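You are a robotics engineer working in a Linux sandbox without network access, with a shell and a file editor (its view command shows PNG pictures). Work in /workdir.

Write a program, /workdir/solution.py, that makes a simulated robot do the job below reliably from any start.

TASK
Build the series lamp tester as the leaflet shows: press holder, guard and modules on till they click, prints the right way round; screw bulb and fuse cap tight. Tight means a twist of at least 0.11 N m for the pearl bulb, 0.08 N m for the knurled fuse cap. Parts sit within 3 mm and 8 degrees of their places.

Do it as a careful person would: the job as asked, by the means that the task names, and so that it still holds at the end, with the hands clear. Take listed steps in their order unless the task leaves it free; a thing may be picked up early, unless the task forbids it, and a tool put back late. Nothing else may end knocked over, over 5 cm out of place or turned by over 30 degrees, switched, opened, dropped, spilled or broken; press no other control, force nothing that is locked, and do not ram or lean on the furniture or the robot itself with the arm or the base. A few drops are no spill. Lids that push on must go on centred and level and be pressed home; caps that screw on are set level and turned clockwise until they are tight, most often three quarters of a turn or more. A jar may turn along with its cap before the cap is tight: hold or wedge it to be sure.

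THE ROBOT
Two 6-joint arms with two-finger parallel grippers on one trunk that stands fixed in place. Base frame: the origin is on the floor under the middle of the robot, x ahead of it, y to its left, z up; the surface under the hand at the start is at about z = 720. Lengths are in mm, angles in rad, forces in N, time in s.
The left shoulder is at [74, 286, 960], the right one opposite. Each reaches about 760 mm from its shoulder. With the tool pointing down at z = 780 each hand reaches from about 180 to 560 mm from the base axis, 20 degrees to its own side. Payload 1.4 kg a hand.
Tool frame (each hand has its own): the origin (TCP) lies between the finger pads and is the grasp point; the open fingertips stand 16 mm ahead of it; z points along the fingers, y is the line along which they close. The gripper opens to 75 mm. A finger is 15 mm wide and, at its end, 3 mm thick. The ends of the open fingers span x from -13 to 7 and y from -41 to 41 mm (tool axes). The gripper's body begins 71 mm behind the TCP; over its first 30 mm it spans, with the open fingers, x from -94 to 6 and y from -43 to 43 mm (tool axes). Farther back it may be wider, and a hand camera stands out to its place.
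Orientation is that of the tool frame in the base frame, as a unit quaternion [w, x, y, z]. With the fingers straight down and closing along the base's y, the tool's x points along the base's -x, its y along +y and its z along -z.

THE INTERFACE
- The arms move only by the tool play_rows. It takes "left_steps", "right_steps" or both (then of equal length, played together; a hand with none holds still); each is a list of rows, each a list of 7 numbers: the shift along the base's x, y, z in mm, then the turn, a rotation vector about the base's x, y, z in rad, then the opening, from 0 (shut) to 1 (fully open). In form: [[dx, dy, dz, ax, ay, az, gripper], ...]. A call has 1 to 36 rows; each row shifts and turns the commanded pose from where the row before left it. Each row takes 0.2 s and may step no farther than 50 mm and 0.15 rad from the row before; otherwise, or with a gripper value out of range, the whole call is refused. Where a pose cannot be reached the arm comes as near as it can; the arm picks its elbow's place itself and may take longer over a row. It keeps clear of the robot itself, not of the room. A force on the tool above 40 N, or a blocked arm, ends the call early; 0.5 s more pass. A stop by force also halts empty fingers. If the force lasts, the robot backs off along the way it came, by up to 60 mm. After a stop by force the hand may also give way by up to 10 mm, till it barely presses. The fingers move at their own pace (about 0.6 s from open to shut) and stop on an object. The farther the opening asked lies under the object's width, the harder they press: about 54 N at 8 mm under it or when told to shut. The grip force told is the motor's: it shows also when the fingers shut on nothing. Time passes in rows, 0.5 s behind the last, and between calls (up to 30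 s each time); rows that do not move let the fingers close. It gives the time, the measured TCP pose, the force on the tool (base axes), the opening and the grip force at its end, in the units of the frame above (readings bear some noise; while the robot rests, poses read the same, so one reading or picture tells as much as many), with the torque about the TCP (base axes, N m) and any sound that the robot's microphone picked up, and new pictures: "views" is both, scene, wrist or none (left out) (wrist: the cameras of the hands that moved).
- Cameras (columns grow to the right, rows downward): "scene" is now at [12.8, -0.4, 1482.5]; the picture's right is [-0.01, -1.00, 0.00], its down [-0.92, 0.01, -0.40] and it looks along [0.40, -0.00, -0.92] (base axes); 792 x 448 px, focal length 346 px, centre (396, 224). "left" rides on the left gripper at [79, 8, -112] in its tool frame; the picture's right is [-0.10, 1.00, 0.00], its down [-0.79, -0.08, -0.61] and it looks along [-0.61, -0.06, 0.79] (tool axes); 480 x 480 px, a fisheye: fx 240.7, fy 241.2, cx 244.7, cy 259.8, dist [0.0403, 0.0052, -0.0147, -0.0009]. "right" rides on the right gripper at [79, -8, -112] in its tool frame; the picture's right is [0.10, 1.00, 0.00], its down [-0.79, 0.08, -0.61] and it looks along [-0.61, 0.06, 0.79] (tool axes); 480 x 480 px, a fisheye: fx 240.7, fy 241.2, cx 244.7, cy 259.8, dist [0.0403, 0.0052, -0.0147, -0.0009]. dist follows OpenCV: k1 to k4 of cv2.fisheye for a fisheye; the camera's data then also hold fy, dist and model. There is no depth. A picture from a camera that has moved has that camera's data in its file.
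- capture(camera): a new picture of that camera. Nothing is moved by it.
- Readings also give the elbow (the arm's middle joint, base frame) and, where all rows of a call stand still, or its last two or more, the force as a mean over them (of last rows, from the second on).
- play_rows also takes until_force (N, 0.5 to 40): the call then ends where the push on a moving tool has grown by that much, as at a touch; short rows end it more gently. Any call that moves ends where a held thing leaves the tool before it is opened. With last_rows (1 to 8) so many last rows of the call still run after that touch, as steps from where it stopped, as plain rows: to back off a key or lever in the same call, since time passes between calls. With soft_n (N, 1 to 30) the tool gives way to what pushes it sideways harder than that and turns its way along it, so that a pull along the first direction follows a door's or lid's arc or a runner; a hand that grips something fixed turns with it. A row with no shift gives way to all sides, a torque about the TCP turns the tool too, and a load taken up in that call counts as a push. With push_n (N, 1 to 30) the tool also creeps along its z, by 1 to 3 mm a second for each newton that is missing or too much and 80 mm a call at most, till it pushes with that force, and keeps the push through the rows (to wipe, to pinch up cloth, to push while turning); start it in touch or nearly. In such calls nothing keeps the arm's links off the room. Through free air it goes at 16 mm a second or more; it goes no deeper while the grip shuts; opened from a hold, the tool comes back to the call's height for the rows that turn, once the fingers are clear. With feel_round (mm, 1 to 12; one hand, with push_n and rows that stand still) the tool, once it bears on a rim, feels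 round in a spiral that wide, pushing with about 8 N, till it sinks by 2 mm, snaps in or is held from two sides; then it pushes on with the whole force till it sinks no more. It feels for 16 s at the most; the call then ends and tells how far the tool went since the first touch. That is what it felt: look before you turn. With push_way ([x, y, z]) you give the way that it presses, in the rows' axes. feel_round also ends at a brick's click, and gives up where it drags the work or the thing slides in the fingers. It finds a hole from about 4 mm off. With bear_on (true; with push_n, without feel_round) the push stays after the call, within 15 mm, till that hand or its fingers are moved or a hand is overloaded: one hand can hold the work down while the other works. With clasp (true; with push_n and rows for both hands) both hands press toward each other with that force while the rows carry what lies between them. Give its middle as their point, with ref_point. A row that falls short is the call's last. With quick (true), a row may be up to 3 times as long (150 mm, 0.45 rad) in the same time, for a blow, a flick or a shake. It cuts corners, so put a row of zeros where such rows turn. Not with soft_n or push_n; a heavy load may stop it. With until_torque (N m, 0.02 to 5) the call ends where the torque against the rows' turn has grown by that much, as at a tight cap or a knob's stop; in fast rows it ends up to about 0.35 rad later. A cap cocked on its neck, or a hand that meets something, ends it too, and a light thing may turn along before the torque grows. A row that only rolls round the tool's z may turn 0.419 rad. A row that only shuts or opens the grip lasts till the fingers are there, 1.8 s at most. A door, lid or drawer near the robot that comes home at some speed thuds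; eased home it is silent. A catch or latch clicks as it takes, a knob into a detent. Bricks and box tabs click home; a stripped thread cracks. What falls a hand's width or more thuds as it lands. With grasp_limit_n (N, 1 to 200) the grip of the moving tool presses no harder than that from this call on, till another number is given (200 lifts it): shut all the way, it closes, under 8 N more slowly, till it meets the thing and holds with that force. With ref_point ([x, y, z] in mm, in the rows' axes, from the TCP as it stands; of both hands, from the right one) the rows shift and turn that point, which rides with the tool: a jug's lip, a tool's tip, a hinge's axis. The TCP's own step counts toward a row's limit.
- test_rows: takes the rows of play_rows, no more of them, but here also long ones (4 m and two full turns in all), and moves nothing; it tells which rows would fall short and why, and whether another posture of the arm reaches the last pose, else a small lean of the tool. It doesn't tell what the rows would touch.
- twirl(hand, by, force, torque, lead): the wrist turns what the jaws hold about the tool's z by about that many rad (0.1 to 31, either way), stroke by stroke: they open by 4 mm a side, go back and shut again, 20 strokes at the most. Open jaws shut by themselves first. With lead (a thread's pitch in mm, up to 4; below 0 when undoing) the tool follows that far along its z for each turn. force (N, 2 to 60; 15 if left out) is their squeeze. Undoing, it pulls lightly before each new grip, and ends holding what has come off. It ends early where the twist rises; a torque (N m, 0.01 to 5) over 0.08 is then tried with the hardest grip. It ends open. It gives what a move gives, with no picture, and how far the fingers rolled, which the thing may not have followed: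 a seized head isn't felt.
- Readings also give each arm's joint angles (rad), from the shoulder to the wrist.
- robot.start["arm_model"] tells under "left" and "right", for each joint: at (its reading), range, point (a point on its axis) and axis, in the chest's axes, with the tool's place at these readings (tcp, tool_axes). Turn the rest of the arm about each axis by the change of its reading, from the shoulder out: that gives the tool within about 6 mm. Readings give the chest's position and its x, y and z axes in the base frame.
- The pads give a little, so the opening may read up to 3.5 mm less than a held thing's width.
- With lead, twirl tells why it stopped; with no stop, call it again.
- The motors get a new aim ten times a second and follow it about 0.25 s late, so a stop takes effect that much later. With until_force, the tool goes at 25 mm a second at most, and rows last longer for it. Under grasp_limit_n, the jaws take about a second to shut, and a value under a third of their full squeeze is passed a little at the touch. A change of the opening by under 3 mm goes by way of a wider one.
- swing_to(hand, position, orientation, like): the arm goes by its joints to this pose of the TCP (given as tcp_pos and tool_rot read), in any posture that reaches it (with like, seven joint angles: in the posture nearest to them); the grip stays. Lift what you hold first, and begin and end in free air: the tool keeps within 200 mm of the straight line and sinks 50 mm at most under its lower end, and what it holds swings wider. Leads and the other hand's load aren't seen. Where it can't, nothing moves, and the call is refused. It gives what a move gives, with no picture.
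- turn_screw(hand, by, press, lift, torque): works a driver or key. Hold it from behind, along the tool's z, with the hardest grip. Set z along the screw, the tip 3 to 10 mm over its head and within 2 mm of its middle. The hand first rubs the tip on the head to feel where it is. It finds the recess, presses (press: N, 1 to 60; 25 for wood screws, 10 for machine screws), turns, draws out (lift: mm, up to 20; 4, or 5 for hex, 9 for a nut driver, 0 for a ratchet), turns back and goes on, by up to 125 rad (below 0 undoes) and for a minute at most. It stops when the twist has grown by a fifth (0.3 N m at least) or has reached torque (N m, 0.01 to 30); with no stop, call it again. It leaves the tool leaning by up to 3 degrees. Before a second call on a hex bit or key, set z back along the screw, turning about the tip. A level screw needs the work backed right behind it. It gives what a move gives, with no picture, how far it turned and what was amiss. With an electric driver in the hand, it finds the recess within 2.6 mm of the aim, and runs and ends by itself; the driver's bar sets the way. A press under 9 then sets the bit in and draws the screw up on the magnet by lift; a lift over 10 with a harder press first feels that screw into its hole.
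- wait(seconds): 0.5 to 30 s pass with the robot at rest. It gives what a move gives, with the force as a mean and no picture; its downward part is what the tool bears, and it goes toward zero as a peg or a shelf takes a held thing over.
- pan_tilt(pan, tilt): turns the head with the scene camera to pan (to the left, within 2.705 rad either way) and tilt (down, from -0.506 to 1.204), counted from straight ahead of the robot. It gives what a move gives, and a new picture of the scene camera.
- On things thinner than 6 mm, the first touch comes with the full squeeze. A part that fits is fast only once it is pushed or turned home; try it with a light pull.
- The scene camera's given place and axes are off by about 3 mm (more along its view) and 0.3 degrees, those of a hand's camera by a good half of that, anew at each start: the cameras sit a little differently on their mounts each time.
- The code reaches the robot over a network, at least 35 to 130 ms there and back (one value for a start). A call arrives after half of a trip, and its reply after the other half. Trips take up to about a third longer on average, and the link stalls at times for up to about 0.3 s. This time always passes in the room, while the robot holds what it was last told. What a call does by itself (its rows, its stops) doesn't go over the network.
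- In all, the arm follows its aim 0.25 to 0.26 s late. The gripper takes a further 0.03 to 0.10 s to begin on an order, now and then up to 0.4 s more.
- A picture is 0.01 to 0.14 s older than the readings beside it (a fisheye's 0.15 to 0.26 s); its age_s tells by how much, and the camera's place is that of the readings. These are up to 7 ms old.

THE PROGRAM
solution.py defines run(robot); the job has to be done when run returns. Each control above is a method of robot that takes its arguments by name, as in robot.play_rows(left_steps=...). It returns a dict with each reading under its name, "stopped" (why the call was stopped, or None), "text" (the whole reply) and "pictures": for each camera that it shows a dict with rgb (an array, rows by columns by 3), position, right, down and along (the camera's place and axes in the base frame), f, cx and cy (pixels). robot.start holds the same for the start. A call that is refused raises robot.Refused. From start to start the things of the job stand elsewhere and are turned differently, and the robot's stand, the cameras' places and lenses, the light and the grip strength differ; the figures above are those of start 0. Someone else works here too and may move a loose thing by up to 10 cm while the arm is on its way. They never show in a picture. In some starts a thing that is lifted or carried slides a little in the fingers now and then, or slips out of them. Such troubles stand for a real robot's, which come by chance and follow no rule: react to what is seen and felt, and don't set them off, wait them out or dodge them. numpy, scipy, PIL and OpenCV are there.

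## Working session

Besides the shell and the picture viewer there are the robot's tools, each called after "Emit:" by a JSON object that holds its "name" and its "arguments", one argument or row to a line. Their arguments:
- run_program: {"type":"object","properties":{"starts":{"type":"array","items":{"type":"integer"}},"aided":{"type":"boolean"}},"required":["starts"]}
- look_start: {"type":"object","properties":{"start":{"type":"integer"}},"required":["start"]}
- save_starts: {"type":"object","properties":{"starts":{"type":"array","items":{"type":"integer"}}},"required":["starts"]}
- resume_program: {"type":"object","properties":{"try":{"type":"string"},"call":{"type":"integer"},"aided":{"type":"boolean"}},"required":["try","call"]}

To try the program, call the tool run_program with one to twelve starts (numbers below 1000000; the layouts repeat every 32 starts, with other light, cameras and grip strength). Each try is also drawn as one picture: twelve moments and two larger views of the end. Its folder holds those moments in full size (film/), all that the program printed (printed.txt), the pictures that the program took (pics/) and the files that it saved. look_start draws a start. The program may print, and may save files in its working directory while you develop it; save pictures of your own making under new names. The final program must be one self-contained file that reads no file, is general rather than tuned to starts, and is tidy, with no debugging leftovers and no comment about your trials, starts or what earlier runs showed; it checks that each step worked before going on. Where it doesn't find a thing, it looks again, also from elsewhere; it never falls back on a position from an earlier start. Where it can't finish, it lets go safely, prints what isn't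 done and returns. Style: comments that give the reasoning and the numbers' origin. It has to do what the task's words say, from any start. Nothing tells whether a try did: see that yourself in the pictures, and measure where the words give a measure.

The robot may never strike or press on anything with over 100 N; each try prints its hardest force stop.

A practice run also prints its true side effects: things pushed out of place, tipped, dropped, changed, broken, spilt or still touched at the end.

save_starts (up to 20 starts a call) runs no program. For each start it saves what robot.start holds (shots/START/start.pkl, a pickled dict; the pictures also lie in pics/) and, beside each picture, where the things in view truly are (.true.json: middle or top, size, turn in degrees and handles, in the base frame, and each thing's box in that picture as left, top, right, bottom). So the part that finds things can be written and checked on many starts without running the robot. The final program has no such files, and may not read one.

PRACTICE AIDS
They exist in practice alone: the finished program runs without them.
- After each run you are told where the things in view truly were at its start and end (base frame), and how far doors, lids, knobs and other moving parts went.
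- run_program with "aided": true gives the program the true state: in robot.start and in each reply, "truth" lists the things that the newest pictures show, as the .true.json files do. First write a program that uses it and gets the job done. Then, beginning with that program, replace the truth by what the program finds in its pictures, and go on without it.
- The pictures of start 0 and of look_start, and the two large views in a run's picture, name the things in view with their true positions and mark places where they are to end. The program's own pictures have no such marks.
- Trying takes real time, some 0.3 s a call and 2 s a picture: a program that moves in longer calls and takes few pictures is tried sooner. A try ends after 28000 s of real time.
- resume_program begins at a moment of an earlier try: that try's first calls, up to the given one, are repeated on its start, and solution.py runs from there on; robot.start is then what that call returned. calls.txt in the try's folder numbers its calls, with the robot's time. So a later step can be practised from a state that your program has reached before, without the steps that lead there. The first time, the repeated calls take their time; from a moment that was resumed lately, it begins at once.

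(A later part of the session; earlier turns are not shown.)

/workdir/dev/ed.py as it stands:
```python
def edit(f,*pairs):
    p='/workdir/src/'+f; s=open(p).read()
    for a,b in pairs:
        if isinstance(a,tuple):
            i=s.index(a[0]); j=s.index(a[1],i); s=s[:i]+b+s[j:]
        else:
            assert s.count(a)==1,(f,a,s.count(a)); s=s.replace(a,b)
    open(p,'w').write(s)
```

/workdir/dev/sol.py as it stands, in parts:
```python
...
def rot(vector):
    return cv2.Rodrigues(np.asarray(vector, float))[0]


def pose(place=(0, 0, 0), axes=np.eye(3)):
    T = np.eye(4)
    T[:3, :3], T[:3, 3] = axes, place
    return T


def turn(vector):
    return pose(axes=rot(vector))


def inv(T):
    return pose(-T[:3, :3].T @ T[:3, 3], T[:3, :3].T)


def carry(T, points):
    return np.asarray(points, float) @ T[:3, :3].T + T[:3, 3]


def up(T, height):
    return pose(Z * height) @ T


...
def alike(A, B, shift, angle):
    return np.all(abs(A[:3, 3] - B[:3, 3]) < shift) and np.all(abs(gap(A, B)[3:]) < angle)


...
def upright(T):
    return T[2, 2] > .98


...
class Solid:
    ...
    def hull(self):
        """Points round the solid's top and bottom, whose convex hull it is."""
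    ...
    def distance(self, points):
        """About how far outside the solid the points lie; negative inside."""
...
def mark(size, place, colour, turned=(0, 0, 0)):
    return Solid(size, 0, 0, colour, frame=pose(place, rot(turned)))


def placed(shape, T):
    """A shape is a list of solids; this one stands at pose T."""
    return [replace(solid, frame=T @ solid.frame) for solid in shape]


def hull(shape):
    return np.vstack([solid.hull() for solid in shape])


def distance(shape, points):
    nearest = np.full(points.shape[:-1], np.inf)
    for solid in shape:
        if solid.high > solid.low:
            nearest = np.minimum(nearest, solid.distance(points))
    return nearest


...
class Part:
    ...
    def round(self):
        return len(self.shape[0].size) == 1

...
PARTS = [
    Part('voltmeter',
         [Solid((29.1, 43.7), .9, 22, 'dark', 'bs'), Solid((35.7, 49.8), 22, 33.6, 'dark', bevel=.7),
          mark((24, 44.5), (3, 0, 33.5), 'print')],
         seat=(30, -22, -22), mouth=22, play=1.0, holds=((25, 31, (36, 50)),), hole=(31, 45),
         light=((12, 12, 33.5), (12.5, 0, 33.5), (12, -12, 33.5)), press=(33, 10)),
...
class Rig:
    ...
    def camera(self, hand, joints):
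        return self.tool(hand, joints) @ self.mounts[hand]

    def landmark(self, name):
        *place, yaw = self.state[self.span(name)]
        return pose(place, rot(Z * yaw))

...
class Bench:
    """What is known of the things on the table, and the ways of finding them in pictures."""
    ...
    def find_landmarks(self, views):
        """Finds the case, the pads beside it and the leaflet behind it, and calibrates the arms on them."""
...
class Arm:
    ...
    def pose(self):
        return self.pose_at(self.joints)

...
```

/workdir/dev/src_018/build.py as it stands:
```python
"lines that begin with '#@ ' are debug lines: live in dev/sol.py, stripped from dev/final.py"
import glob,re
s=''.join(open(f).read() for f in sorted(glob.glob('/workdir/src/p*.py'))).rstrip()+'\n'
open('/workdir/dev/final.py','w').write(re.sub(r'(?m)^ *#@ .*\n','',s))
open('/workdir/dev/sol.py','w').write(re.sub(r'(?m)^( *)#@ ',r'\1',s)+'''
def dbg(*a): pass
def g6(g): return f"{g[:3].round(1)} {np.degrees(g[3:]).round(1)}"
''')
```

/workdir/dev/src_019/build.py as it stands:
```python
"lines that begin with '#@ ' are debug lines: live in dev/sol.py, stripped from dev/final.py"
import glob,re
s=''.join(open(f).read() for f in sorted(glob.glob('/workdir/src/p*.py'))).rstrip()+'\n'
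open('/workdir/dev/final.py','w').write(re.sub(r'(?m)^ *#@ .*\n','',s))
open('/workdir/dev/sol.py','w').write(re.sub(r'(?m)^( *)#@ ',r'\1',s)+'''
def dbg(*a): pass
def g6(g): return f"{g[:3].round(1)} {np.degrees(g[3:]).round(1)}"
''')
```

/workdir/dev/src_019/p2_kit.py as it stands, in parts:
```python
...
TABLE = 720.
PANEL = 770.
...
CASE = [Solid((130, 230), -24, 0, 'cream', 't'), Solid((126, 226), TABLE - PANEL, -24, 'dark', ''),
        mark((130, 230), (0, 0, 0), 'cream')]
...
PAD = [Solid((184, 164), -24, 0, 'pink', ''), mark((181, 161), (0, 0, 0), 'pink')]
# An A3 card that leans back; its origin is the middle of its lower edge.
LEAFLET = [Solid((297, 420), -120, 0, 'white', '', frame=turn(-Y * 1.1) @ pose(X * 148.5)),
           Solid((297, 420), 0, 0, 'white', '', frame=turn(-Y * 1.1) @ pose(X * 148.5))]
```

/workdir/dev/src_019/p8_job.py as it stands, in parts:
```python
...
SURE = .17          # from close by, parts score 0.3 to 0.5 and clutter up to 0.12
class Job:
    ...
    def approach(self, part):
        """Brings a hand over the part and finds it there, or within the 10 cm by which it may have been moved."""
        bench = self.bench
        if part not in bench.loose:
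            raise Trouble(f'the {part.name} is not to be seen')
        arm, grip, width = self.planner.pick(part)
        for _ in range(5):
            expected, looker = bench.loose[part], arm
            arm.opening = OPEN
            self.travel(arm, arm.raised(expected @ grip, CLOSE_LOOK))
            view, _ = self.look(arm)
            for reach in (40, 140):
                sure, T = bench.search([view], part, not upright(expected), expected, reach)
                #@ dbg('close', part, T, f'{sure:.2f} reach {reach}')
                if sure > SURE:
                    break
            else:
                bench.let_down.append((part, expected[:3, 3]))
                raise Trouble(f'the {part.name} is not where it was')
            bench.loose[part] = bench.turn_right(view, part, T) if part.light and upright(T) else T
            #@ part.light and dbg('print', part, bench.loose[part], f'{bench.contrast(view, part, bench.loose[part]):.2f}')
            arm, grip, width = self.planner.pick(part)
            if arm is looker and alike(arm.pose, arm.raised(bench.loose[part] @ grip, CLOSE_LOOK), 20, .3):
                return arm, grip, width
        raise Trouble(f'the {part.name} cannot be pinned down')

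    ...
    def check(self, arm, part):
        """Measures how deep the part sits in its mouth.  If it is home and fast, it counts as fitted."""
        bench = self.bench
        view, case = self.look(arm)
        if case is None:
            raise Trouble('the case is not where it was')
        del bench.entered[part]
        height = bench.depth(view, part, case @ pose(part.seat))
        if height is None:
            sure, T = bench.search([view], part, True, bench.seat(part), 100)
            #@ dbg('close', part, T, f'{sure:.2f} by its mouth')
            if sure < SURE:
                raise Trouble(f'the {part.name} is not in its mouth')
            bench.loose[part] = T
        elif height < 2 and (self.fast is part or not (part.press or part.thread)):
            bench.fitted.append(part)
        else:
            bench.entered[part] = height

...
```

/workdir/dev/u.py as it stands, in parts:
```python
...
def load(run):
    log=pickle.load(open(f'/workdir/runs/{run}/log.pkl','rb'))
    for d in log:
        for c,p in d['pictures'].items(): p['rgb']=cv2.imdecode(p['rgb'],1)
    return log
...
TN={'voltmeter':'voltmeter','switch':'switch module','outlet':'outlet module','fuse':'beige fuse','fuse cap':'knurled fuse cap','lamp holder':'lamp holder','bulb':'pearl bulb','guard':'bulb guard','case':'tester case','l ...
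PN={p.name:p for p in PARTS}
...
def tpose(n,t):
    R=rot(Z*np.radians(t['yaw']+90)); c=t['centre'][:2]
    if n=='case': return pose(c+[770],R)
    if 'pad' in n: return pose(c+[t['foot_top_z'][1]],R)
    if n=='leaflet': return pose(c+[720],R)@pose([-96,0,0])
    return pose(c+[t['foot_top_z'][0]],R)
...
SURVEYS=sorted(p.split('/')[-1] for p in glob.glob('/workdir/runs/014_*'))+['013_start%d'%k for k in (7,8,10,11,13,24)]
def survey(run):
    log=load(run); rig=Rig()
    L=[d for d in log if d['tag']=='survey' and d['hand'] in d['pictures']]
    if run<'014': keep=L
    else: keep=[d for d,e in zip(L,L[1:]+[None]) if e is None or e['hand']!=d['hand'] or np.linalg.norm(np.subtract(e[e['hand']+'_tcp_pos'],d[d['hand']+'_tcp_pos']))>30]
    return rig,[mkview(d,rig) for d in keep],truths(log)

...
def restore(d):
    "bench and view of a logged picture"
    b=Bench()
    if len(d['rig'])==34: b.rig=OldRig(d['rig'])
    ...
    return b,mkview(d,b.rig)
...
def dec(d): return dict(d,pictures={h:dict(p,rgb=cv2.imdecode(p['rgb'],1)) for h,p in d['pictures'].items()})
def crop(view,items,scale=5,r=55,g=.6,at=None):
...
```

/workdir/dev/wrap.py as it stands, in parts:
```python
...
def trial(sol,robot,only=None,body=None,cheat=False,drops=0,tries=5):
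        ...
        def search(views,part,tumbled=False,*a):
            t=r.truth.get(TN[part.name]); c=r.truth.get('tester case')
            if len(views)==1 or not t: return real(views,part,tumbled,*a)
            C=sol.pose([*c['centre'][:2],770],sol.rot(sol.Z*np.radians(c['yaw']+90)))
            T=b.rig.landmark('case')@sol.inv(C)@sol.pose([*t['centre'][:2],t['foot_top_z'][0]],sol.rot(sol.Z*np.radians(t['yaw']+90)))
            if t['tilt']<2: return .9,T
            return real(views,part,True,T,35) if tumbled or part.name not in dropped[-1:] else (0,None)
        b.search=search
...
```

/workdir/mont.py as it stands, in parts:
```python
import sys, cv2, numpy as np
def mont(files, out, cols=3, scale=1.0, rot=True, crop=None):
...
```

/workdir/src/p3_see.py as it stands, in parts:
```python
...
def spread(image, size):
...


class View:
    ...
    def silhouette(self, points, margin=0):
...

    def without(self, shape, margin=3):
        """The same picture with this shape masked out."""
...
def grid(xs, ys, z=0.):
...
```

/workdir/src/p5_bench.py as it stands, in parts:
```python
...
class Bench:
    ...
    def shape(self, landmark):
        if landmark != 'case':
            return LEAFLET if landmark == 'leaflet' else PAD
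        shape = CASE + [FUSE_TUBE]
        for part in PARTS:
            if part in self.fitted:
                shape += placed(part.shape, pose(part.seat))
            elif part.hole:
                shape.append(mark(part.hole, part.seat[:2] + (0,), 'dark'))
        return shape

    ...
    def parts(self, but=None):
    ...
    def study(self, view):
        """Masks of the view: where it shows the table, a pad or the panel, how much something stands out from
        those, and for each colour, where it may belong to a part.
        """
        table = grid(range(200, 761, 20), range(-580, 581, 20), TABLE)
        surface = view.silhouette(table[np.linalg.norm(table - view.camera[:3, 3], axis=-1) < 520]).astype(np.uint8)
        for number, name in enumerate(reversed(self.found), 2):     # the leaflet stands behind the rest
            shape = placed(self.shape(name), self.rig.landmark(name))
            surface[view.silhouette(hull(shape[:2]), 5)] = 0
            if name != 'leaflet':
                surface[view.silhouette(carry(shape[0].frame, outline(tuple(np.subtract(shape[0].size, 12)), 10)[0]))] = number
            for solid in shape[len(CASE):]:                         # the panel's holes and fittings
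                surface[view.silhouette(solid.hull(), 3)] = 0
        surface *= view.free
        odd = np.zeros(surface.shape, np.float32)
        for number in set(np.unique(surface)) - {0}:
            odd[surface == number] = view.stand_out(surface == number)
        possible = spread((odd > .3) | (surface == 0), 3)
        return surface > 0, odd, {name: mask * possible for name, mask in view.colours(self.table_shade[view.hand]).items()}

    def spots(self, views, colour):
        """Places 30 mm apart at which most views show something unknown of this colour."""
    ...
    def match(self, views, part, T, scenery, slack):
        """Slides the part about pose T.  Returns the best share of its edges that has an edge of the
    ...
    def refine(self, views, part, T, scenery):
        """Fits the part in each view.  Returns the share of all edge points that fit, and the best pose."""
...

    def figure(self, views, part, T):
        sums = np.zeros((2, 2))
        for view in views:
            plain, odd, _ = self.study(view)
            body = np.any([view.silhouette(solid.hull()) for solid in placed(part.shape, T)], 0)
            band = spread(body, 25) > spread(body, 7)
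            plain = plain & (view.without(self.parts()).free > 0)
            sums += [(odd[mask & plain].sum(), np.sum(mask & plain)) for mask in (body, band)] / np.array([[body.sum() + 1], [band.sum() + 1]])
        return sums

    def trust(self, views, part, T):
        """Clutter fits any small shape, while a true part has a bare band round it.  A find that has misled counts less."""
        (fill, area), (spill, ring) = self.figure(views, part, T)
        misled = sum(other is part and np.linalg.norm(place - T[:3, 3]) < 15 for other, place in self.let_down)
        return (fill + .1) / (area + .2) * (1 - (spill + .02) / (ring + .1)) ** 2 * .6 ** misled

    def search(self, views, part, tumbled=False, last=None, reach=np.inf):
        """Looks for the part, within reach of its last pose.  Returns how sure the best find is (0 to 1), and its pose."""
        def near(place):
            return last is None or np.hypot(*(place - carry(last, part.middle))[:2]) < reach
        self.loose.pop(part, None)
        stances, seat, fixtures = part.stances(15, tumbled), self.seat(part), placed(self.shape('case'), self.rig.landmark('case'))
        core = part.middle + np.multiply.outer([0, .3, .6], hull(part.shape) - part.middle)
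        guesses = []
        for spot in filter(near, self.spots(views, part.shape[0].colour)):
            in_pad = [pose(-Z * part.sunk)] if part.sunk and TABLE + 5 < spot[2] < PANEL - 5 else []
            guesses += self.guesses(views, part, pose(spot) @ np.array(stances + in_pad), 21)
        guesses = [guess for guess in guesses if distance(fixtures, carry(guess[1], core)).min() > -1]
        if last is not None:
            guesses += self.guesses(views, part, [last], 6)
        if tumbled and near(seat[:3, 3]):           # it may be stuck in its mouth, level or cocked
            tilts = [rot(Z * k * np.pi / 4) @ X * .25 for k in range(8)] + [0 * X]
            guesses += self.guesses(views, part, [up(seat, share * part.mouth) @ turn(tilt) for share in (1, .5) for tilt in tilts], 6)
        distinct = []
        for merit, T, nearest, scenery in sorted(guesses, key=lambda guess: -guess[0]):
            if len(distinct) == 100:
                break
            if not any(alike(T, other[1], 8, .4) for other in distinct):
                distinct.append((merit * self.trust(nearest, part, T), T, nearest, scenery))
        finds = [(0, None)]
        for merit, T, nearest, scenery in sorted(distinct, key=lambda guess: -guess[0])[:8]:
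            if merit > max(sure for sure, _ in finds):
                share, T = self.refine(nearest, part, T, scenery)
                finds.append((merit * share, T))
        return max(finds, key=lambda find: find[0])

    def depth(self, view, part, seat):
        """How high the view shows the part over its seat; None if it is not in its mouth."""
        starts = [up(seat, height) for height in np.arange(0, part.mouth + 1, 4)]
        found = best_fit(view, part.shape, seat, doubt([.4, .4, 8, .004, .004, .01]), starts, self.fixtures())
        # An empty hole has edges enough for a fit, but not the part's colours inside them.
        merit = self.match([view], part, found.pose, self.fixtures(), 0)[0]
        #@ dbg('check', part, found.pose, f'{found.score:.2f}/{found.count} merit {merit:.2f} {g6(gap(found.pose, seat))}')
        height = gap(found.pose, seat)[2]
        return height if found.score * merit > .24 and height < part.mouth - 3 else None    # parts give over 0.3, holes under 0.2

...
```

View /workdir/v/a.png

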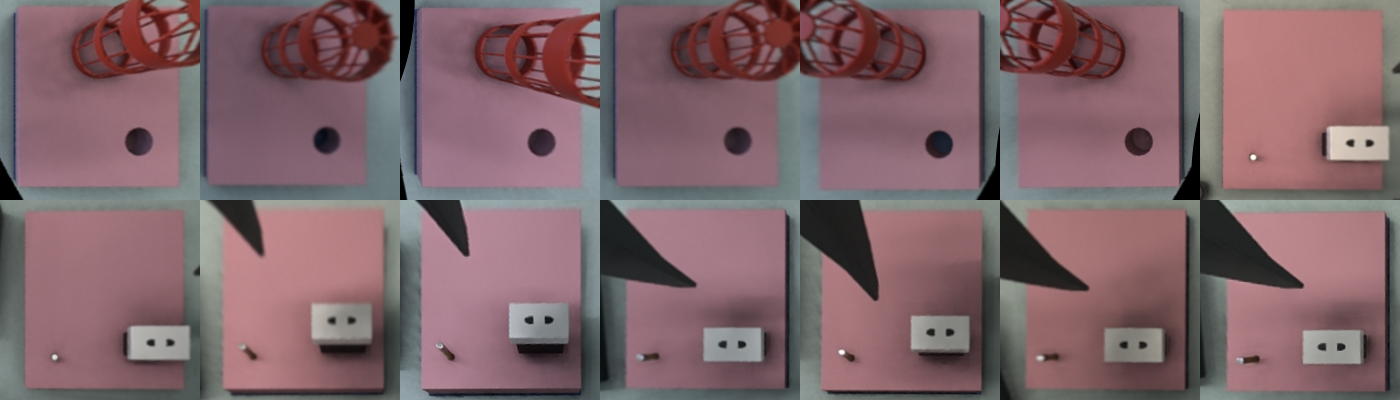

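```bash
cd /workdir/dev; export OPENBLAS_NUM_THREADS=1; cat > e2.py <<'E'
from ed import edit
edit('p2_kit.py',
("""# An A3 card""","""PAD_HOLE = mark((28,), (-45, -41, 0), 'dark')       # in the left pad; it looks much like the fuse cap
# An A3 card"""))
edit('p5_bench.py',
("""            return LEAFLET if landmark == 'leaflet' else PAD
""","""            return {'left pad': PAD + [PAD_HOLE], 'right pad': PAD, 'leaflet': LEAFLET}[landmark]
"""),
("""            for solid in shape[len(CASE):]:                         # the panel's holes and fittings
""","""            for solid in shape[len(CASE if name == 'case' else PAD):]:      # holes and fittings
"""),
(("    def figure(self","    def depth("),'''    def trust(self, views, part, T):
        """Clutter fits any small shape.  A true part stands out from what it is on, and has a bare band round it."""
        shares = np.array([[.1, .2], [.02, .1]])        # where little of either shows, they count as 0.5 and 0.2
        for view in views:
            plain, odd, _ = self.study(view)
            plain = plain & (view.without(self.parts()).free > 0)
            body = np.any([view.silhouette(solid.hull()) for solid in placed(part.shape, T)], 0)
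            for share, mask in zip(shares, (body, spread(body, 25) > spread(body, 7))):
                share += np.array([odd[mask & plain].sum(), np.sum(mask & plain)]) / (mask.sum() + 1)
        filled, spilt = shares[:, 0] / shares[:, 1]
        return filled * (1 - spilt) ** 2

    def search(self, views, part, tumbled=False, last=None):
        """Looks for the part, round its last pose if that is given.  Returns how sure the best find is, and its pose."""
        def weight(T, views):
            """It has likely stayed where it was; a find that has misled before counts less."""
            stayed = last is not None and np.linalg.norm(carry(T, part.middle) - carry(last, part.middle)) < 10
            misled = sum(other is part and np.linalg.norm(place - T[:3, 3]) < 15 for other, place in self.let_down)
            return self.trust(views, part, T) * 1.4 ** stayed * .7 ** misled

        def near(place):
            return last is None or np.hypot(*(place - carry(last, part.middle))[:2]) < 140
        self.loose.pop(part, None)
        stances, seat, fixtures = part.stances(15, tumbled), self.seat(part), placed(self.shape('case'), self.rig.landmark('case'))
        core = part.middle + np.multiply.outer([0, .3, .6], hull(part.shape) - part.middle)
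        guesses = []
        for spot in filter(near, self.spots(views, part.shape[0].colour)):
            in_pad = [pose(-Z * part.sunk)] if part.sunk and TABLE + 5 < spot[2] < PANEL - 5 else []
            guesses += self.guesses(views, part, pose(spot) @ np.array(stances + in_pad), 21)
        guesses = [guess for guess in guesses if distance(fixtures, carry(guess[1], core)).min() > -1]
        if last is not None:
            guesses += self.guesses(views, part, [last], 6)
        if tumbled and near(seat[:3, 3]):           # it may be stuck in its mouth, level or cocked
            tilts = [rot(Z * k * np.pi / 6) @ X * tilt for k in range(12) for tilt in (.25, .55, .85)] + [0 * X]
            guesses += self.guesses(views, part, [up(seat, share * part.mouth) @ turn(tilt) for share in (1, .5) for tilt in tilts], 12)
        distinct = []
        for merit, T, nearest, scenery in sorted(guesses, key=lambda guess: -guess[0]):
            if len(distinct) == 100:
                break
            if not any(alike(T, other[1], 8, .4) for other in distinct):
                distinct.append((merit * weight(T, nearest), T, nearest, scenery))
        finds = [(0, None)]
        for promise, T, nearest, scenery in sorted(distinct, key=lambda guess: -guess[0])[:8]:
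            if 1.2 * promise > max(sure for sure, _ in finds):
                share, T = self.refine(nearest, part, T, scenery)
                finds.append((share * self.match(nearest, part, T, scenery, 3)[0] * weight(T, nearest), T))
        return max(finds, key=lambda find: find[0])

'''))
edit('p8_job.py',
("""            for reach in (40, 140):
                sure, T = bench.search([view], part, not upright(expected), expected, reach)
                #@ dbg('close', part, T, f'{sure:.2f} reach {reach}')
                if sure > SURE:
                    break
            else:
""","""            sure, T = bench.search([view], part, not upright(expected), expected)
            #@ dbg('close', part, T, f'{sure:.2f}')
            if sure < SURE:
"""),
("True, bench.seat(part), 100)","True, bench.seat(part))"))
E
python3 e2.py && python3 ../src/build.py; sed -i 's/real(views,part,True,T,35)/real(views,part,True,T)/' wrap.py; time timeout 570 python3 c9.py
```

```text
start14 | 4 | 6 | 20 | guard 0.51 | holder 0.41 | bulb 0.39 | tmeter 0.59 | outlet 0.52 | switch 0.48 | se cap 0.48 | fuse 0.23
start0 | 4 | 6 | 22 | guard 0.49 | holder 0.61 | bulb 0.47 | tmeter 0.35 | outlet 0.38 | switch 0.29 | se cap 0.41 | fuse 0.12
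start16 | 4 | 6 | 18 | guard 0.56 | holder 0.57 | bulb 0.24 | tmeter 0.49 | outlet 0.55 | switch 0.45 | se cap 0.41 | fuse 0.19
start17 | 4 | 7 | 18 | guard 0.44 | holder 0.45 | bulb 0.44 | tmeter 0.38 | outlet 0.39 | switch 0.41 | se cap 0.32 | fuse 0.20
start20 | 4 | 6 | 19 | guard 0.46 | holder 0.43 | bulb 0.27 | tmeter 0.34 | outlet 0.47 | switch 0.40 | se cap 0.49 | fuse 0.13
start25 | 4 | 6 | 19 | guard 0.44 | holder 0.51 | bulb 0.34 | tmeter 0.48 | outlet 0.57 | switch 0.43 | se cap 0.48 | fuse 0.21
start29 | 4 | 6 | 19 | guard 0.49 | holder 0.55 | bulb 0.38 | tmeter 0.31 | outlet 0.48 | switch 0.33 | se cap 0.20 | fuse 0.16
start27 | 4 | 6 | 23 | guard 0.48 | holder 0.59 | bulb 0.25 | tmeter 0.42 | outlet 0.55 | switch 0.38 | se cap 0.43 | fuse 0.21
start3 | 4 | 6 | 20 | guard 0.51 | holder 0.54 | bulb 0.37 | tmeter 0.47 | outlet 0.52 | switch 0.42 | se cap 0.51 | fuse 0.39
start31 | 4 | 6 | 26 | guard 0.49 | holder 0.42 | bulb 0.43 | tmeter 0.35 | outlet 0.36 | switch 0.33 | se cap 0.47 | fuse 0.12
start4 | 4 | 6 | 24 | guard 0.52 | holder 0.61 | bulb 0.49 | tmeter 0.39 | outlet 0.47 | switch 0.45 | se cap 0.50 | fuse 0.27
start7 | 4 | 7 | 21 | guard 0.36 | holder 0.42 | bulb 0.21 | tmeter 0.42 | outlet 0.51 | switch 0.40 | se cap 0.47 | fuse 0.20
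start9 | 4 | 5 | 61 | guard 0.42 | holder 0.52 | bulb 0.41 | tmeter 0.26 | outlet 0.48 | switch 0.34 | se cap 0.47 | fuse 0.14
start8 | 4 | 6 | 27 | guard 0.52 | holder 0.50 | bulb 0.19 | tmeter 0.44 | outlet 0.31 | switch 0.36 | se cap 0.18 | fuse 0.11
start10 | 4 | 6 | 22 | guard 0.39 | holder 0.48 | bulb 0.31 | tmeter 0.38 | outlet 0.46 | switch 0.31 | se cap 0.46 | fuse 0.19
start11 | 4 | 6 | 27 | guard 0.44 | holder 0.60 | bulb 0.43 | tmeter 0.45 | outlet 0.45 | switch 0.38 | se cap 0.54 | fuse 0.17
start13 | 4 | 6 | 22 | guard 0.40 | holder 0.60 | bulb 0.33 | tmeter 0.42 | outlet 0.60 | switch 0.40 | se cap 0.52 | fuse 0.27
start24 | 4 | 6 | 18 | guard 0.48 | holder 0.47 | bulb 0.44 | tmeter 0.55 | outlet 0.57 | switch 0.44 | se cap 0.47 | fuse 0.19 BAD125
real	4m41.614s
user	8m57.816s
sys	0m0.858s
```

```bash
cd /workdir/dev; export OPENBLAS_NUM_THREADS=1; cat > n5.py <<'E'
"fuse in the surveys: true against best false"
from u import *
from multiprocessing import Pool
import os
cv2.setNumThreads(1)
def get(run):
    rig,views,tr=survey(run); views=views[:8]; b=Bench(); f=f'cache/{run}.pkl'
    if os.path.exists(f):
        b.rig.state,b.rig.cov,b.found,b.table_shade,L=pickle.load(open(f,'rb')); b.loose={PN[n]:T for n,T in L.items()}
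        for v in views: v.camera=b.rig.camera(v.hand,v.joints)
    else:
        b.rig=rig; b.find_landmarks(views); C=b.rig.landmark('case')@inv(tpose('case',tr['case']))
        for p in PARTS:
            b.loose[p]=C@tpose(p.name,tr[p.name])
        pickle.dump((b.rig.state,b.rig.cov,b.found,b.table_shade,{p.name:T for p,T in b.loose.items()}),open(f,'wb'))
    return b,views,tr
def one(run):
    b,views,tr=get(run); p=PN[sys.argv[1]]; T0=b.loose[p]; out=[]; real=b.refine
    def refine(vs,part,T,sc):
        share,T2=real(vs,part,T,sc); m=b.match(vs,part,T2,sc,3)[0]; t=b.trust(vs,part,T2)
        out.append((share*m*t,share,m,t,np.linalg.norm(carry(T2,p.middle)-carry(T0,p.middle)),T2,vs)); return .1*share,T2
    b.refine=refine; t0=time.process_time(); b.search(views,p,len(sys.argv)>2); out.sort(key=lambda o:-o[0]); ims=[]; s=run+' %.0fs'%(time.process_time()-t0)
    for L in ([o for o in out if o[4]<12],[o for o in out if o[4]>=12]):
        s+=' | %.2f = %.2f %.2f %.2f err %.0f'%L[0][:5] if L else ' | -'
        ims.append(crop(L[0][6][0],[(p.shape,L[0][5])],scale=4,r=25) if L else np.zeros((200,200,3),np.uint8))
    print(s,flush=True); return ims
if __name__=='__main__':
    os.makedirs('cache',exist_ok=True); mont(sum(Pool(2).map(one,SURVEYS,1),[]),'/workdir/v/a.png',8)
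E
time timeout 570 python3 n5.py fuse | sort
```

```text
013_start10 2s | 0.19 = 0.62 0.51 0.62 err 3 | 0.09 = 0.53 0.30 0.58 err 12
013_start11 2s | 0.17 = 0.56 0.50 0.59 err 2 | 0.07 = 0.32 0.38 0.58 err 292
013_start13 2s | 0.27 = 0.82 0.46 0.70 err 1 | 0.07 = 0.72 0.20 0.49 err 12
013_start24 2s | 0.13 = 0.62 0.42 0.49 err 3 | 0.03 = 0.53 0.14 0.46 err 13
013_start7 2s | 0.20 = 0.57 0.58 0.60 err 2 | 0.14 = 0.91 0.42 0.37 err 129
013_start8 2s | 0.11 = 0.50 0.44 0.50 err 2 | 0.06 = 0.25 0.56 0.44 err 448
014_start0 2s | 0.12 = 0.45 0.44 0.60 err 2 | 0.07 = 0.41 0.27 0.61 err 13
014_start14 2s | 0.23 = 0.73 0.50 0.63 err 1 | 0.03 = 0.24 0.36 0.36 err 163
014_start16 1s | 0.19 = 0.52 0.53 0.69 err 1 | 0.07 = 0.44 0.32 0.50 err 13
014_start17 2s | 0.20 = 0.55 0.58 0.65 err 1 | 0.05 = 0.47 0.22 0.44 err 13
014_start20 2s | 0.13 = 0.48 0.47 0.59 err 2 | 0.04 = 0.42 0.19 0.49 err 12
014_start25 2s | 0.21 = 0.63 0.55 0.61 err 1 | 0.26 = 0.83 0.69 0.45 err 103
014_start27 2s | 0.21 = 0.62 0.56 0.60 err 2 | 0.07 = 0.79 0.26 0.37 err 290
014_start29 2s | 0.16 = 0.49 0.50 0.64 err 1 | 0.06 = 0.44 0.24 0.59 err 13
014_start3 2s | 0.39 = 0.74 0.68 0.76 err 1 | 0.17 = 0.67 0.49 0.51 err 13
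014_start31 2s | 0.12 = 0.37 0.49 0.68 err 2 | 0.08 = 0.33 0.36 0.62 err 13
014_start4 2s | 0.27 = 0.56 0.65 0.74 err 1 | 0.11 = 0.50 0.42 0.52 err 13
014_start9 4s | 0.14 = 0.55 0.43 0.61 err 1 | 0.05 = 0.34 0.32 0.48 err 106
real	1m16.374s
user	2m26.942s
sys	0m1.375s
```

View /workdir/v/a.png

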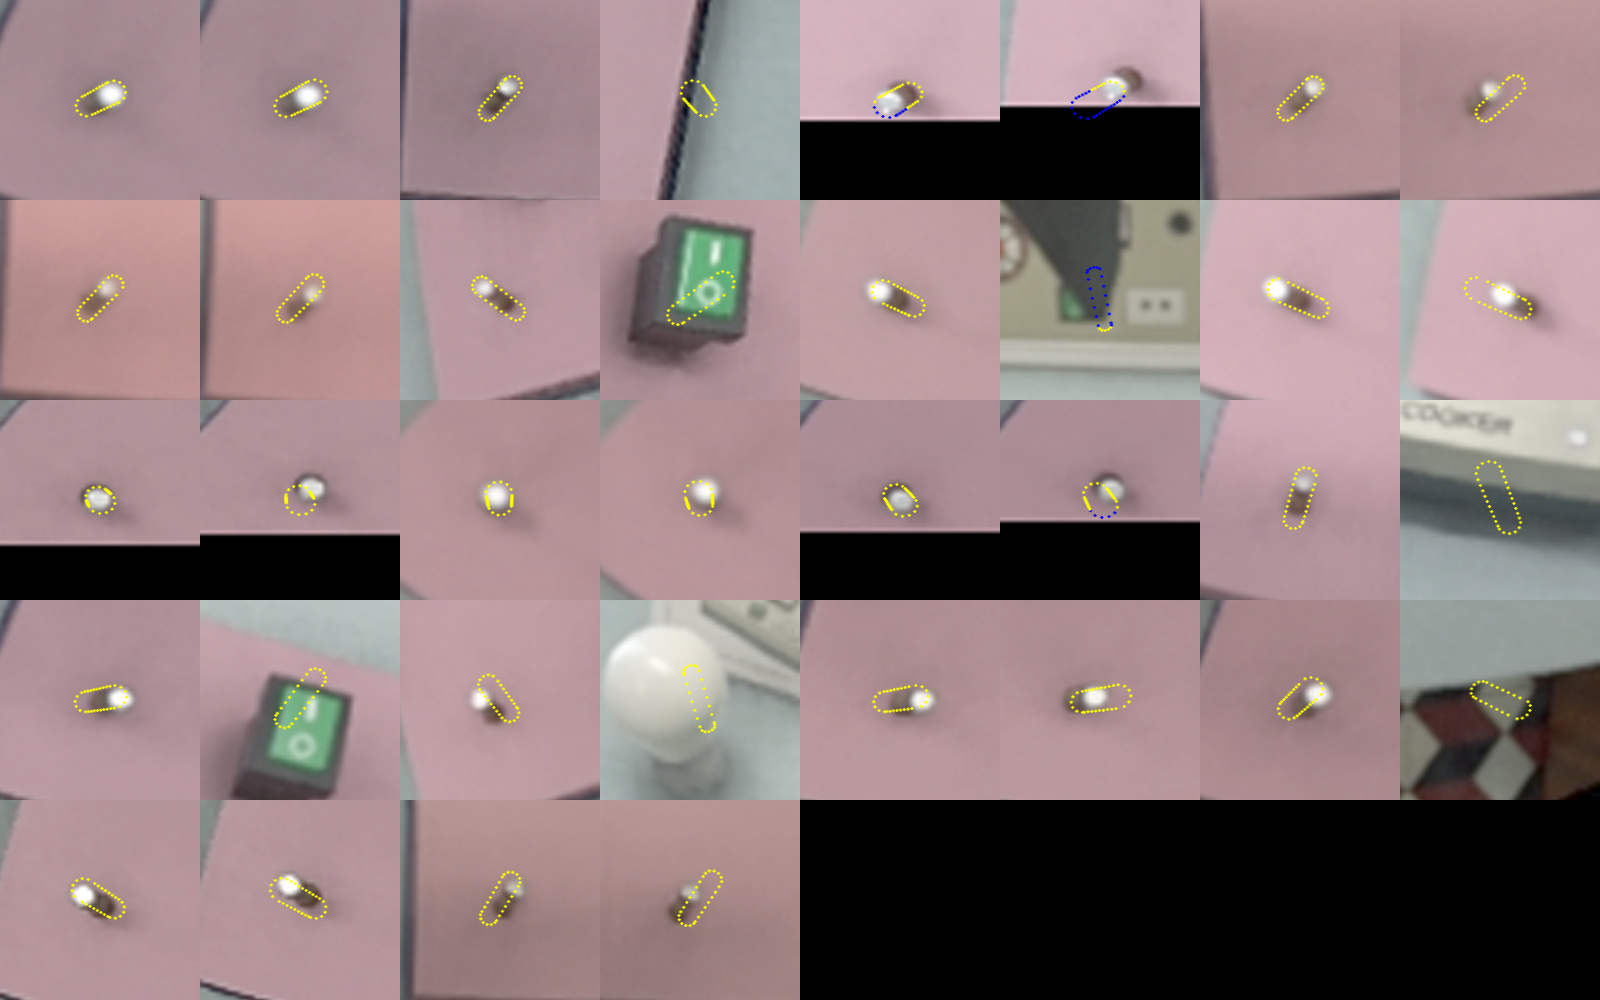

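```bash
cd /workdir/dev; export OPENBLAS_NUM_THREADS=1; cat > e2.py <<'E'
from ed import edit
edit('p5_bench.py',
("""np.array([[.1, .2], [.02, .1]])        # where little of either shows, they count as 0.5 and 0.2""","""np.array([[.04, .2], [.02, .1]])       # where little of either shows, it counts as filled by a fifth"""),
("""        for spot in filter(near, self.spots(views, part.shape[0].colour)):
            in_pad = [pose(-Z * part.sunk)] if part.sunk and TABLE + 5 < spot[2] < PANEL - 5 else []
            guesses += self.guesses(views, part, pose(spot) @ np.array(stances + in_pad), 21)
""","""        for spot in filter(near, self.spots(views, part.shape[0].colour)):
            if spot[2] < PANEL - 5 or tumbled:
                in_pad = [pose(-Z * part.sunk)] if part.sunk and TABLE + 5 < spot[2] < PANEL - 5 else []
                guesses += self.guesses(views, part, pose(spot) @ np.array(stances + in_pad), 21)
"""))
E
python3 e2.py && python3 ../src/build.py;  timeout 570 python3 n5.py fuse | sort | cut -c5-;  timeout 570 python3 n5.py fuse t | sort | cut -c5-
```

```text
start10 3s | 0.19 = 0.61 0.52 0.59 err 3 | 0.09 = 0.53 0.30 0.57 err 12
start11 3s | 0.17 = 0.56 0.52 0.59 err 2 | 0.05 = 0.25 0.43 0.47 err 316
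start13 4s | 0.26 = 0.82 0.47 0.68 err 1 | 0.07 = 0.72 0.21 0.48 err 12
start24 3s | 0.14 = 0.66 0.42 0.52 err 2 | 0.04 = 0.55 0.14 0.44 err 13
start7 3s | 0.19 = 0.57 0.57 0.58 err 2 | 0.09 = 0.51 0.33 0.53 err 13
start8 3s | 0.11 = 0.50 0.45 0.47 err 2 | 0.05 = 0.33 0.44 0.32 err 889
start0 2s | 0.12 = 0.45 0.45 0.58 err 2 | 0.07 = 0.94 0.40 0.18 err 122
start14 3s | 0.23 = 0.73 0.50 0.62 err 1 | 0.08 = 0.35 0.53 0.44 err 612
start16 1s | 0.18 = 0.53 0.53 0.65 err 0 | 0.06 = 0.44 0.31 0.46 err 13
start17 2s | 0.20 = 0.55 0.58 0.63 err 1 | 0.04 = 0.47 0.22 0.42 err 13
start20 2s | 0.13 = 0.48 0.44 0.60 err 2 | 0.04 = 0.42 0.19 0.48 err 12
start25 3s | 0.21 = 0.63 0.55 0.59 err 1 | 0.08 = 0.64 0.22 0.57 err 13
start27 3s | 0.20 = 0.62 0.53 0.60 err 2 | 0.08 = 0.55 0.27 0.50 err 13
start29 2s | 0.15 = 0.49 0.50 0.62 err 1 | 0.06 = 0.44 0.25 0.57 err 13
start3 2s | 0.36 = 0.70 0.69 0.74 err 1 | 0.16 = 0.67 0.49 0.49 err 13
start31 3s | 0.13 = 0.37 0.52 0.66 err 2 | 0.07 = 0.33 0.36 0.60 err 13
start4 3s | 0.26 = 0.56 0.66 0.71 err 1 | 0.10 = 0.50 0.40 0.50 err 13
start9 5s | 0.14 = 0.55 0.43 0.59 err 1 | 0.05 = 0.55 0.39 0.23 err 659
start10 9s | 0.19 = 0.61 0.52 0.59 err 3 | 0.03 = 0.42 0.45 0.14 err 147
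start11 10s | - | 0.11 = 0.48 0.39 0.58 err 337
start13 11s | 0.26 = 0.82 0.47 0.68 err 1 | 0.04 = 0.56 0.20 0.35 err 580
start24 8s | 0.14 = 0.66 0.42 0.52 err 2 | 0.02 = 0.26 0.43 0.19 err 121
start7 8s | 0.19 = 0.57 0.57 0.58 err 2 | 0.04 = 0.21 0.35 0.58 err 164
start8 11s | - | 0.09 = 0.37 0.52 0.49 err 894
start0 8s | 0.12 = 0.45 0.45 0.58 err 2 | 0.04 = 0.68 0.30 0.20 err 145
start14 9s | 0.23 = 0.73 0.50 0.62 err 1 | 0.08 = 0.35 0.53 0.44 err 612
start16 6s | 0.18 = 0.53 0.53 0.65 err 0 | 0.06 = 0.44 0.31 0.46 err 13
start17 7s | 0.20 = 0.55 0.58 0.63 err 1 | 0.03 = 0.34 0.26 0.38 err 128
start20 8s | 0.13 = 0.48 0.44 0.60 err 2 | 0.02 = 0.23 0.43 0.19 err 88
start25 9s | 0.21 = 0.63 0.55 0.59 err 1 | 0.03 = 0.14 0.34 0.59 err 477
start27 9s | 0.20 = 0.62 0.53 0.60 err 2 | 0.01 = 0.16 0.45 0.16 err 105
start29 6s | 0.15 = 0.49 0.50 0.62 err 1 | 0.10 = 0.65 0.35 0.45 err 143
start3 7s | 0.36 = 0.70 0.69 0.74 err 1 | 0.16 = 0.67 0.49 0.49 err 13
start31 9s | 0.13 = 0.37 0.52 0.66 err 2 | 0.07 = 0.33 0.36 0.60 err 13
start4 7s | 0.26 = 0.56 0.66 0.71 err 1 | 0.10 = 0.50 0.40 0.50 err 13
start9 17s | - | 0.02 = 0.42 0.52 0.11 err 653
```

View /workdir/v/a.png

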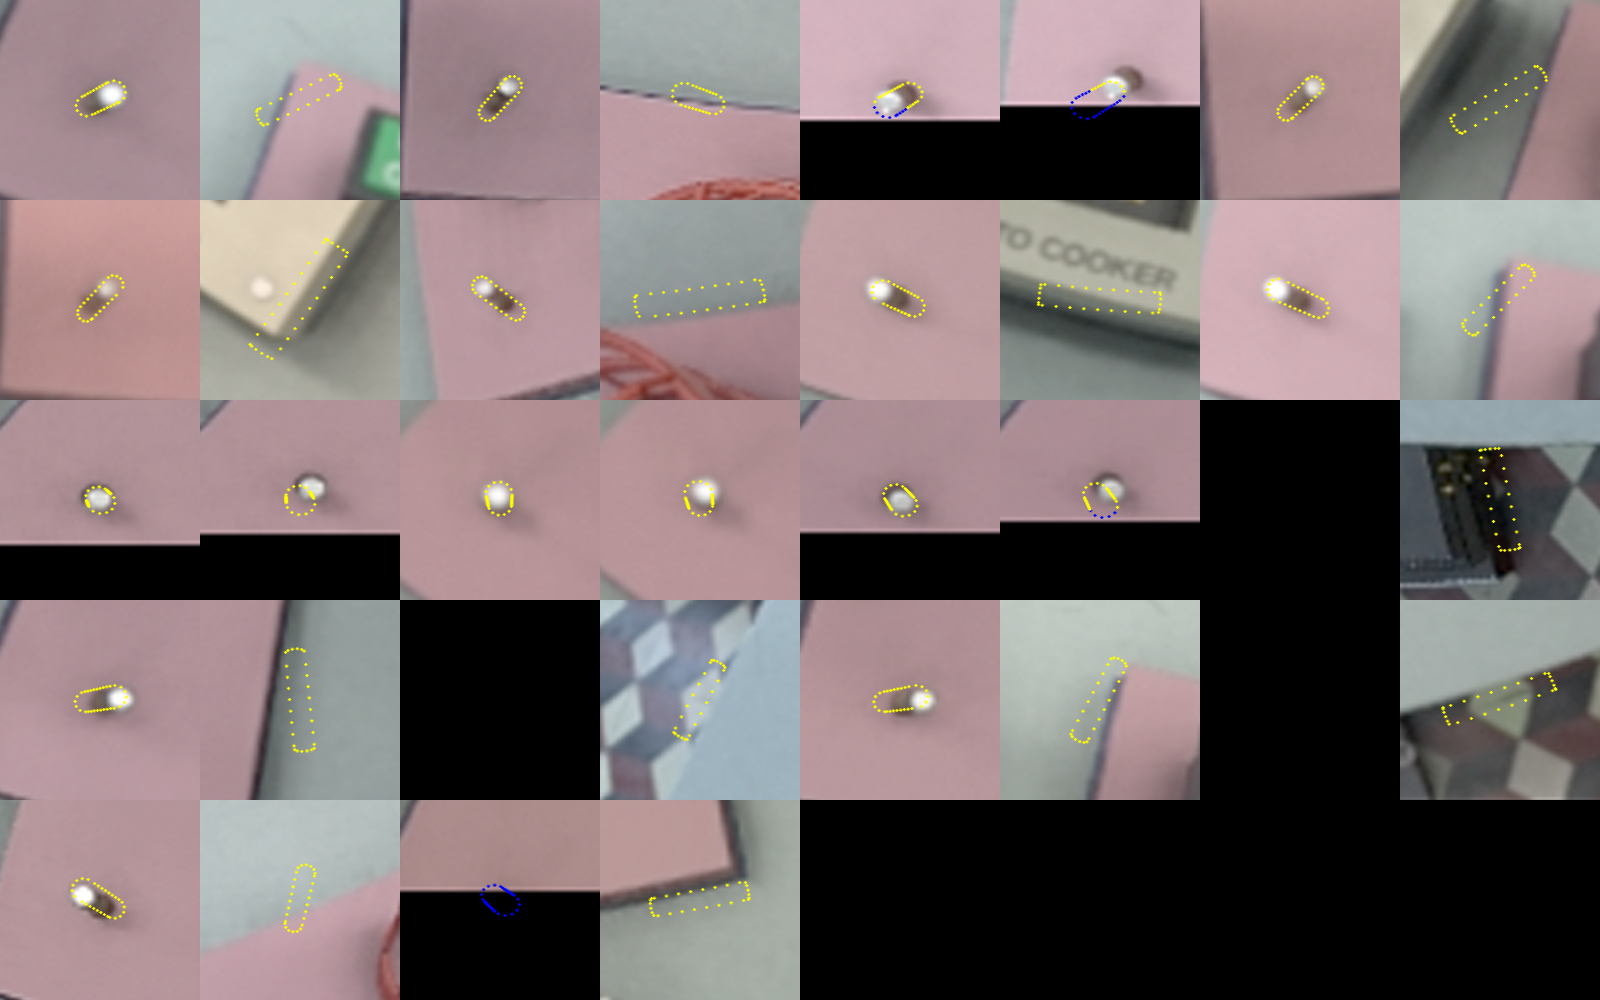

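```bash
cd /workdir/dev; export OPENBLAS_NUM_THREADS=1; cat > e2.py <<'E'
from ed import edit
edit('p5_bench.py',
("""        table = grid(range(200, 761, 20), range(-580, 581, 20), TABLE)
""","""        # The table reaches some 350 and 600 mm from the case; what lies far from the camera is too small to tell.
        table = grid(range(-330, 331, 20), range(-580, 581, 20), TABLE - PANEL) + self.rig.landmark('case')[:3, 3]
"""))
E
python3 e2.py && python3 ../src/build.py; cat > n6.py <<'E'
"search in all close looks as approach does it"
from u import *
from multiprocessing import Pool
cv2.setNumThreads(1)
D=pickle.load(open('close.pkl','rb'))
def one(i):
    d=D[i]; b,v=restore(dec(d)); p=PN[d['want']]; last=b.loose[p]; C=b.rig.landmark('case')@inv(tpose('case',d['truth']['tester case'])); t=d['truth'][TN[p.name]]
    t0=time.process_time(); sure,T=b.search([v],p,not upright(last),last)
    tc=carry(C,t['centre']); e=np.linalg.norm(carry(T,p.middle)-tc) if T is not None else 999
    return (p.name,round(sure,2),round(e),round(np.linalg.norm(carry(last,p.middle)-tc)),t['tilt'],T is not None and round(np.degrees(np.arccos(np.clip(T[2,2],-1,1)))),d['run'],d['k'],round(time.process_time()-t0))
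if __name__=='__main__':
    R=Pool(2).map(one,range(len(D)),1)
    for p in PARTS:
        print(p.name,sorted(float(r[1]) for r in R if r[0]==p.name and r[2]<9 and r[3]<15 and r[4]<3))
    for r in R:
        if not(r[2]<9 and r[3]<15 and r[4]<3): print('%s sure %s err %s lasterr %s tilt %s/%s %s %s %ss'%r)
E
time timeout 570 python3 n6.py
```

```text
voltmeter [0.37, 0.4, 0.51, 0.53, 0.54, 0.54, 0.55, 0.57, 0.57, 0.6, 0.61, 0.63, 0.73, 0.74]
switch [0.35, 0.39, 0.47, 0.48, 0.48, 0.49, 0.5, 0.53, 0.54]
outlet [0.55, 0.56, 0.57, 0.58, 0.65, 0.68, 0.7, 0.71, 0.75]
fuse [0.11, 0.2, 0.21, 0.21, 0.22, 0.26, 0.33, 0.38, 0.38, 0.38, 0.4, 0.41, 0.47, 0.48, 0.5]
fuse cap [0.16, 0.22, 0.22, 0.23, 0.26, 0.28, 0.29, 0.3, 0.4, 0.49, 0.52, 0.56, 0.56, 0.58, 0.58, 0.59, 0.6]
lamp holder [0.49, 0.49, 0.5, 0.51, 0.53, 0.54, 0.56, 0.58, 0.59, 0.6, 0.61, 0.63, 0.64, 0.66, 0.66, 0.68, 0.69, 0.72]
bulb [0.3, 0.32, 0.42, 0.48, 0.49, 0.52, 0.54, 0.77]
guard [0.49, 0.53, 0.53, 0.53, 0.59, 0.59]
bulb sure 0.05 err 34 lasterr 129 tilt 78/0 016_start3 55 0s
bulb sure 0.56 err 3 lasterr 3 tilt 78/70 016_start3 75 1s
lamp holder sure 0.62 err 12 lasterr 10 tilt 0/1 018_start34 333 0s
guard sure 0.54 err 11 lasterr 10 tilt 0/1 018_start34 485 0s
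outlet sure 0.04 err 231 lasterr 229 tilt 0/82 018_start41 108 1s
outlet sure 0.05 err 231 lasterr 227 tilt 0/82 018_start41 137 2s
outlet sure 0.07 err 233 lasterr 230 tilt 0/82 018_start41 162 1s
outlet sure 0.05 err 231 lasterr 231 tilt 0/75 018_start41 211 1s
outlet sure 0 err 999 lasterr 494 tilt 0/False 018_start41 239 0s
lamp holder sure 0.13 err 1 lasterr 11 tilt 17/15 018_start43 348 10s
bulb sure 0.24 err 9 lasterr 2 tilt 0/1 018_start45 406 0s
fuse cap sure 0.01 err 458 lasterr 456 tilt 15/90 018_start59 208 0s
fuse cap sure 0.01 err 156 lasterr 152 tilt 15/169 018_start59 228 1s
fuse cap sure 0.12 err 4 lasterr 11 tilt 15/164 018_start59 291 2s
fuse cap sure 0.04 err 112 lasterr 163 tilt 15/90 018_start59 313 1s
fuse cap sure 0.25 err 7 lasterr 10 tilt 15/0 018_start59 335 0s
lamp holder sure 0.38 err 0 lasterr 52 tilt 0/0 019_start68 26 1s
lamp holder sure 0.33 err 2 lasterr 1 tilt 22/22 019_start68 61 6s
lamp holder sure 0.17 err 11 lasterr 5 tilt 22/22 019_start68 260 6s
bulb sure 0.52 err 2 lasterr 4 tilt 79/75 019_start68 323 3s
guard sure 0.37 err 9 lasterr 9 tilt 90/90 019_start68 426 3s
lamp holder sure 0.01 err 68 lasterr 30 tilt 0/0 019_start69 55 1s
bulb sure 0.14 err 12 lasterr 15 tilt 47/0 019_start69 188 0s
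bulb sure 0.56 err 1 lasterr 1 tilt 80/76 019_start70 99 3s
fuse sure 0.21 err 3 lasterr 71 tilt 0/180 019_start85 79 2s
real	1m4.350s
user	2m6.186s
sys	0m0.700s
```

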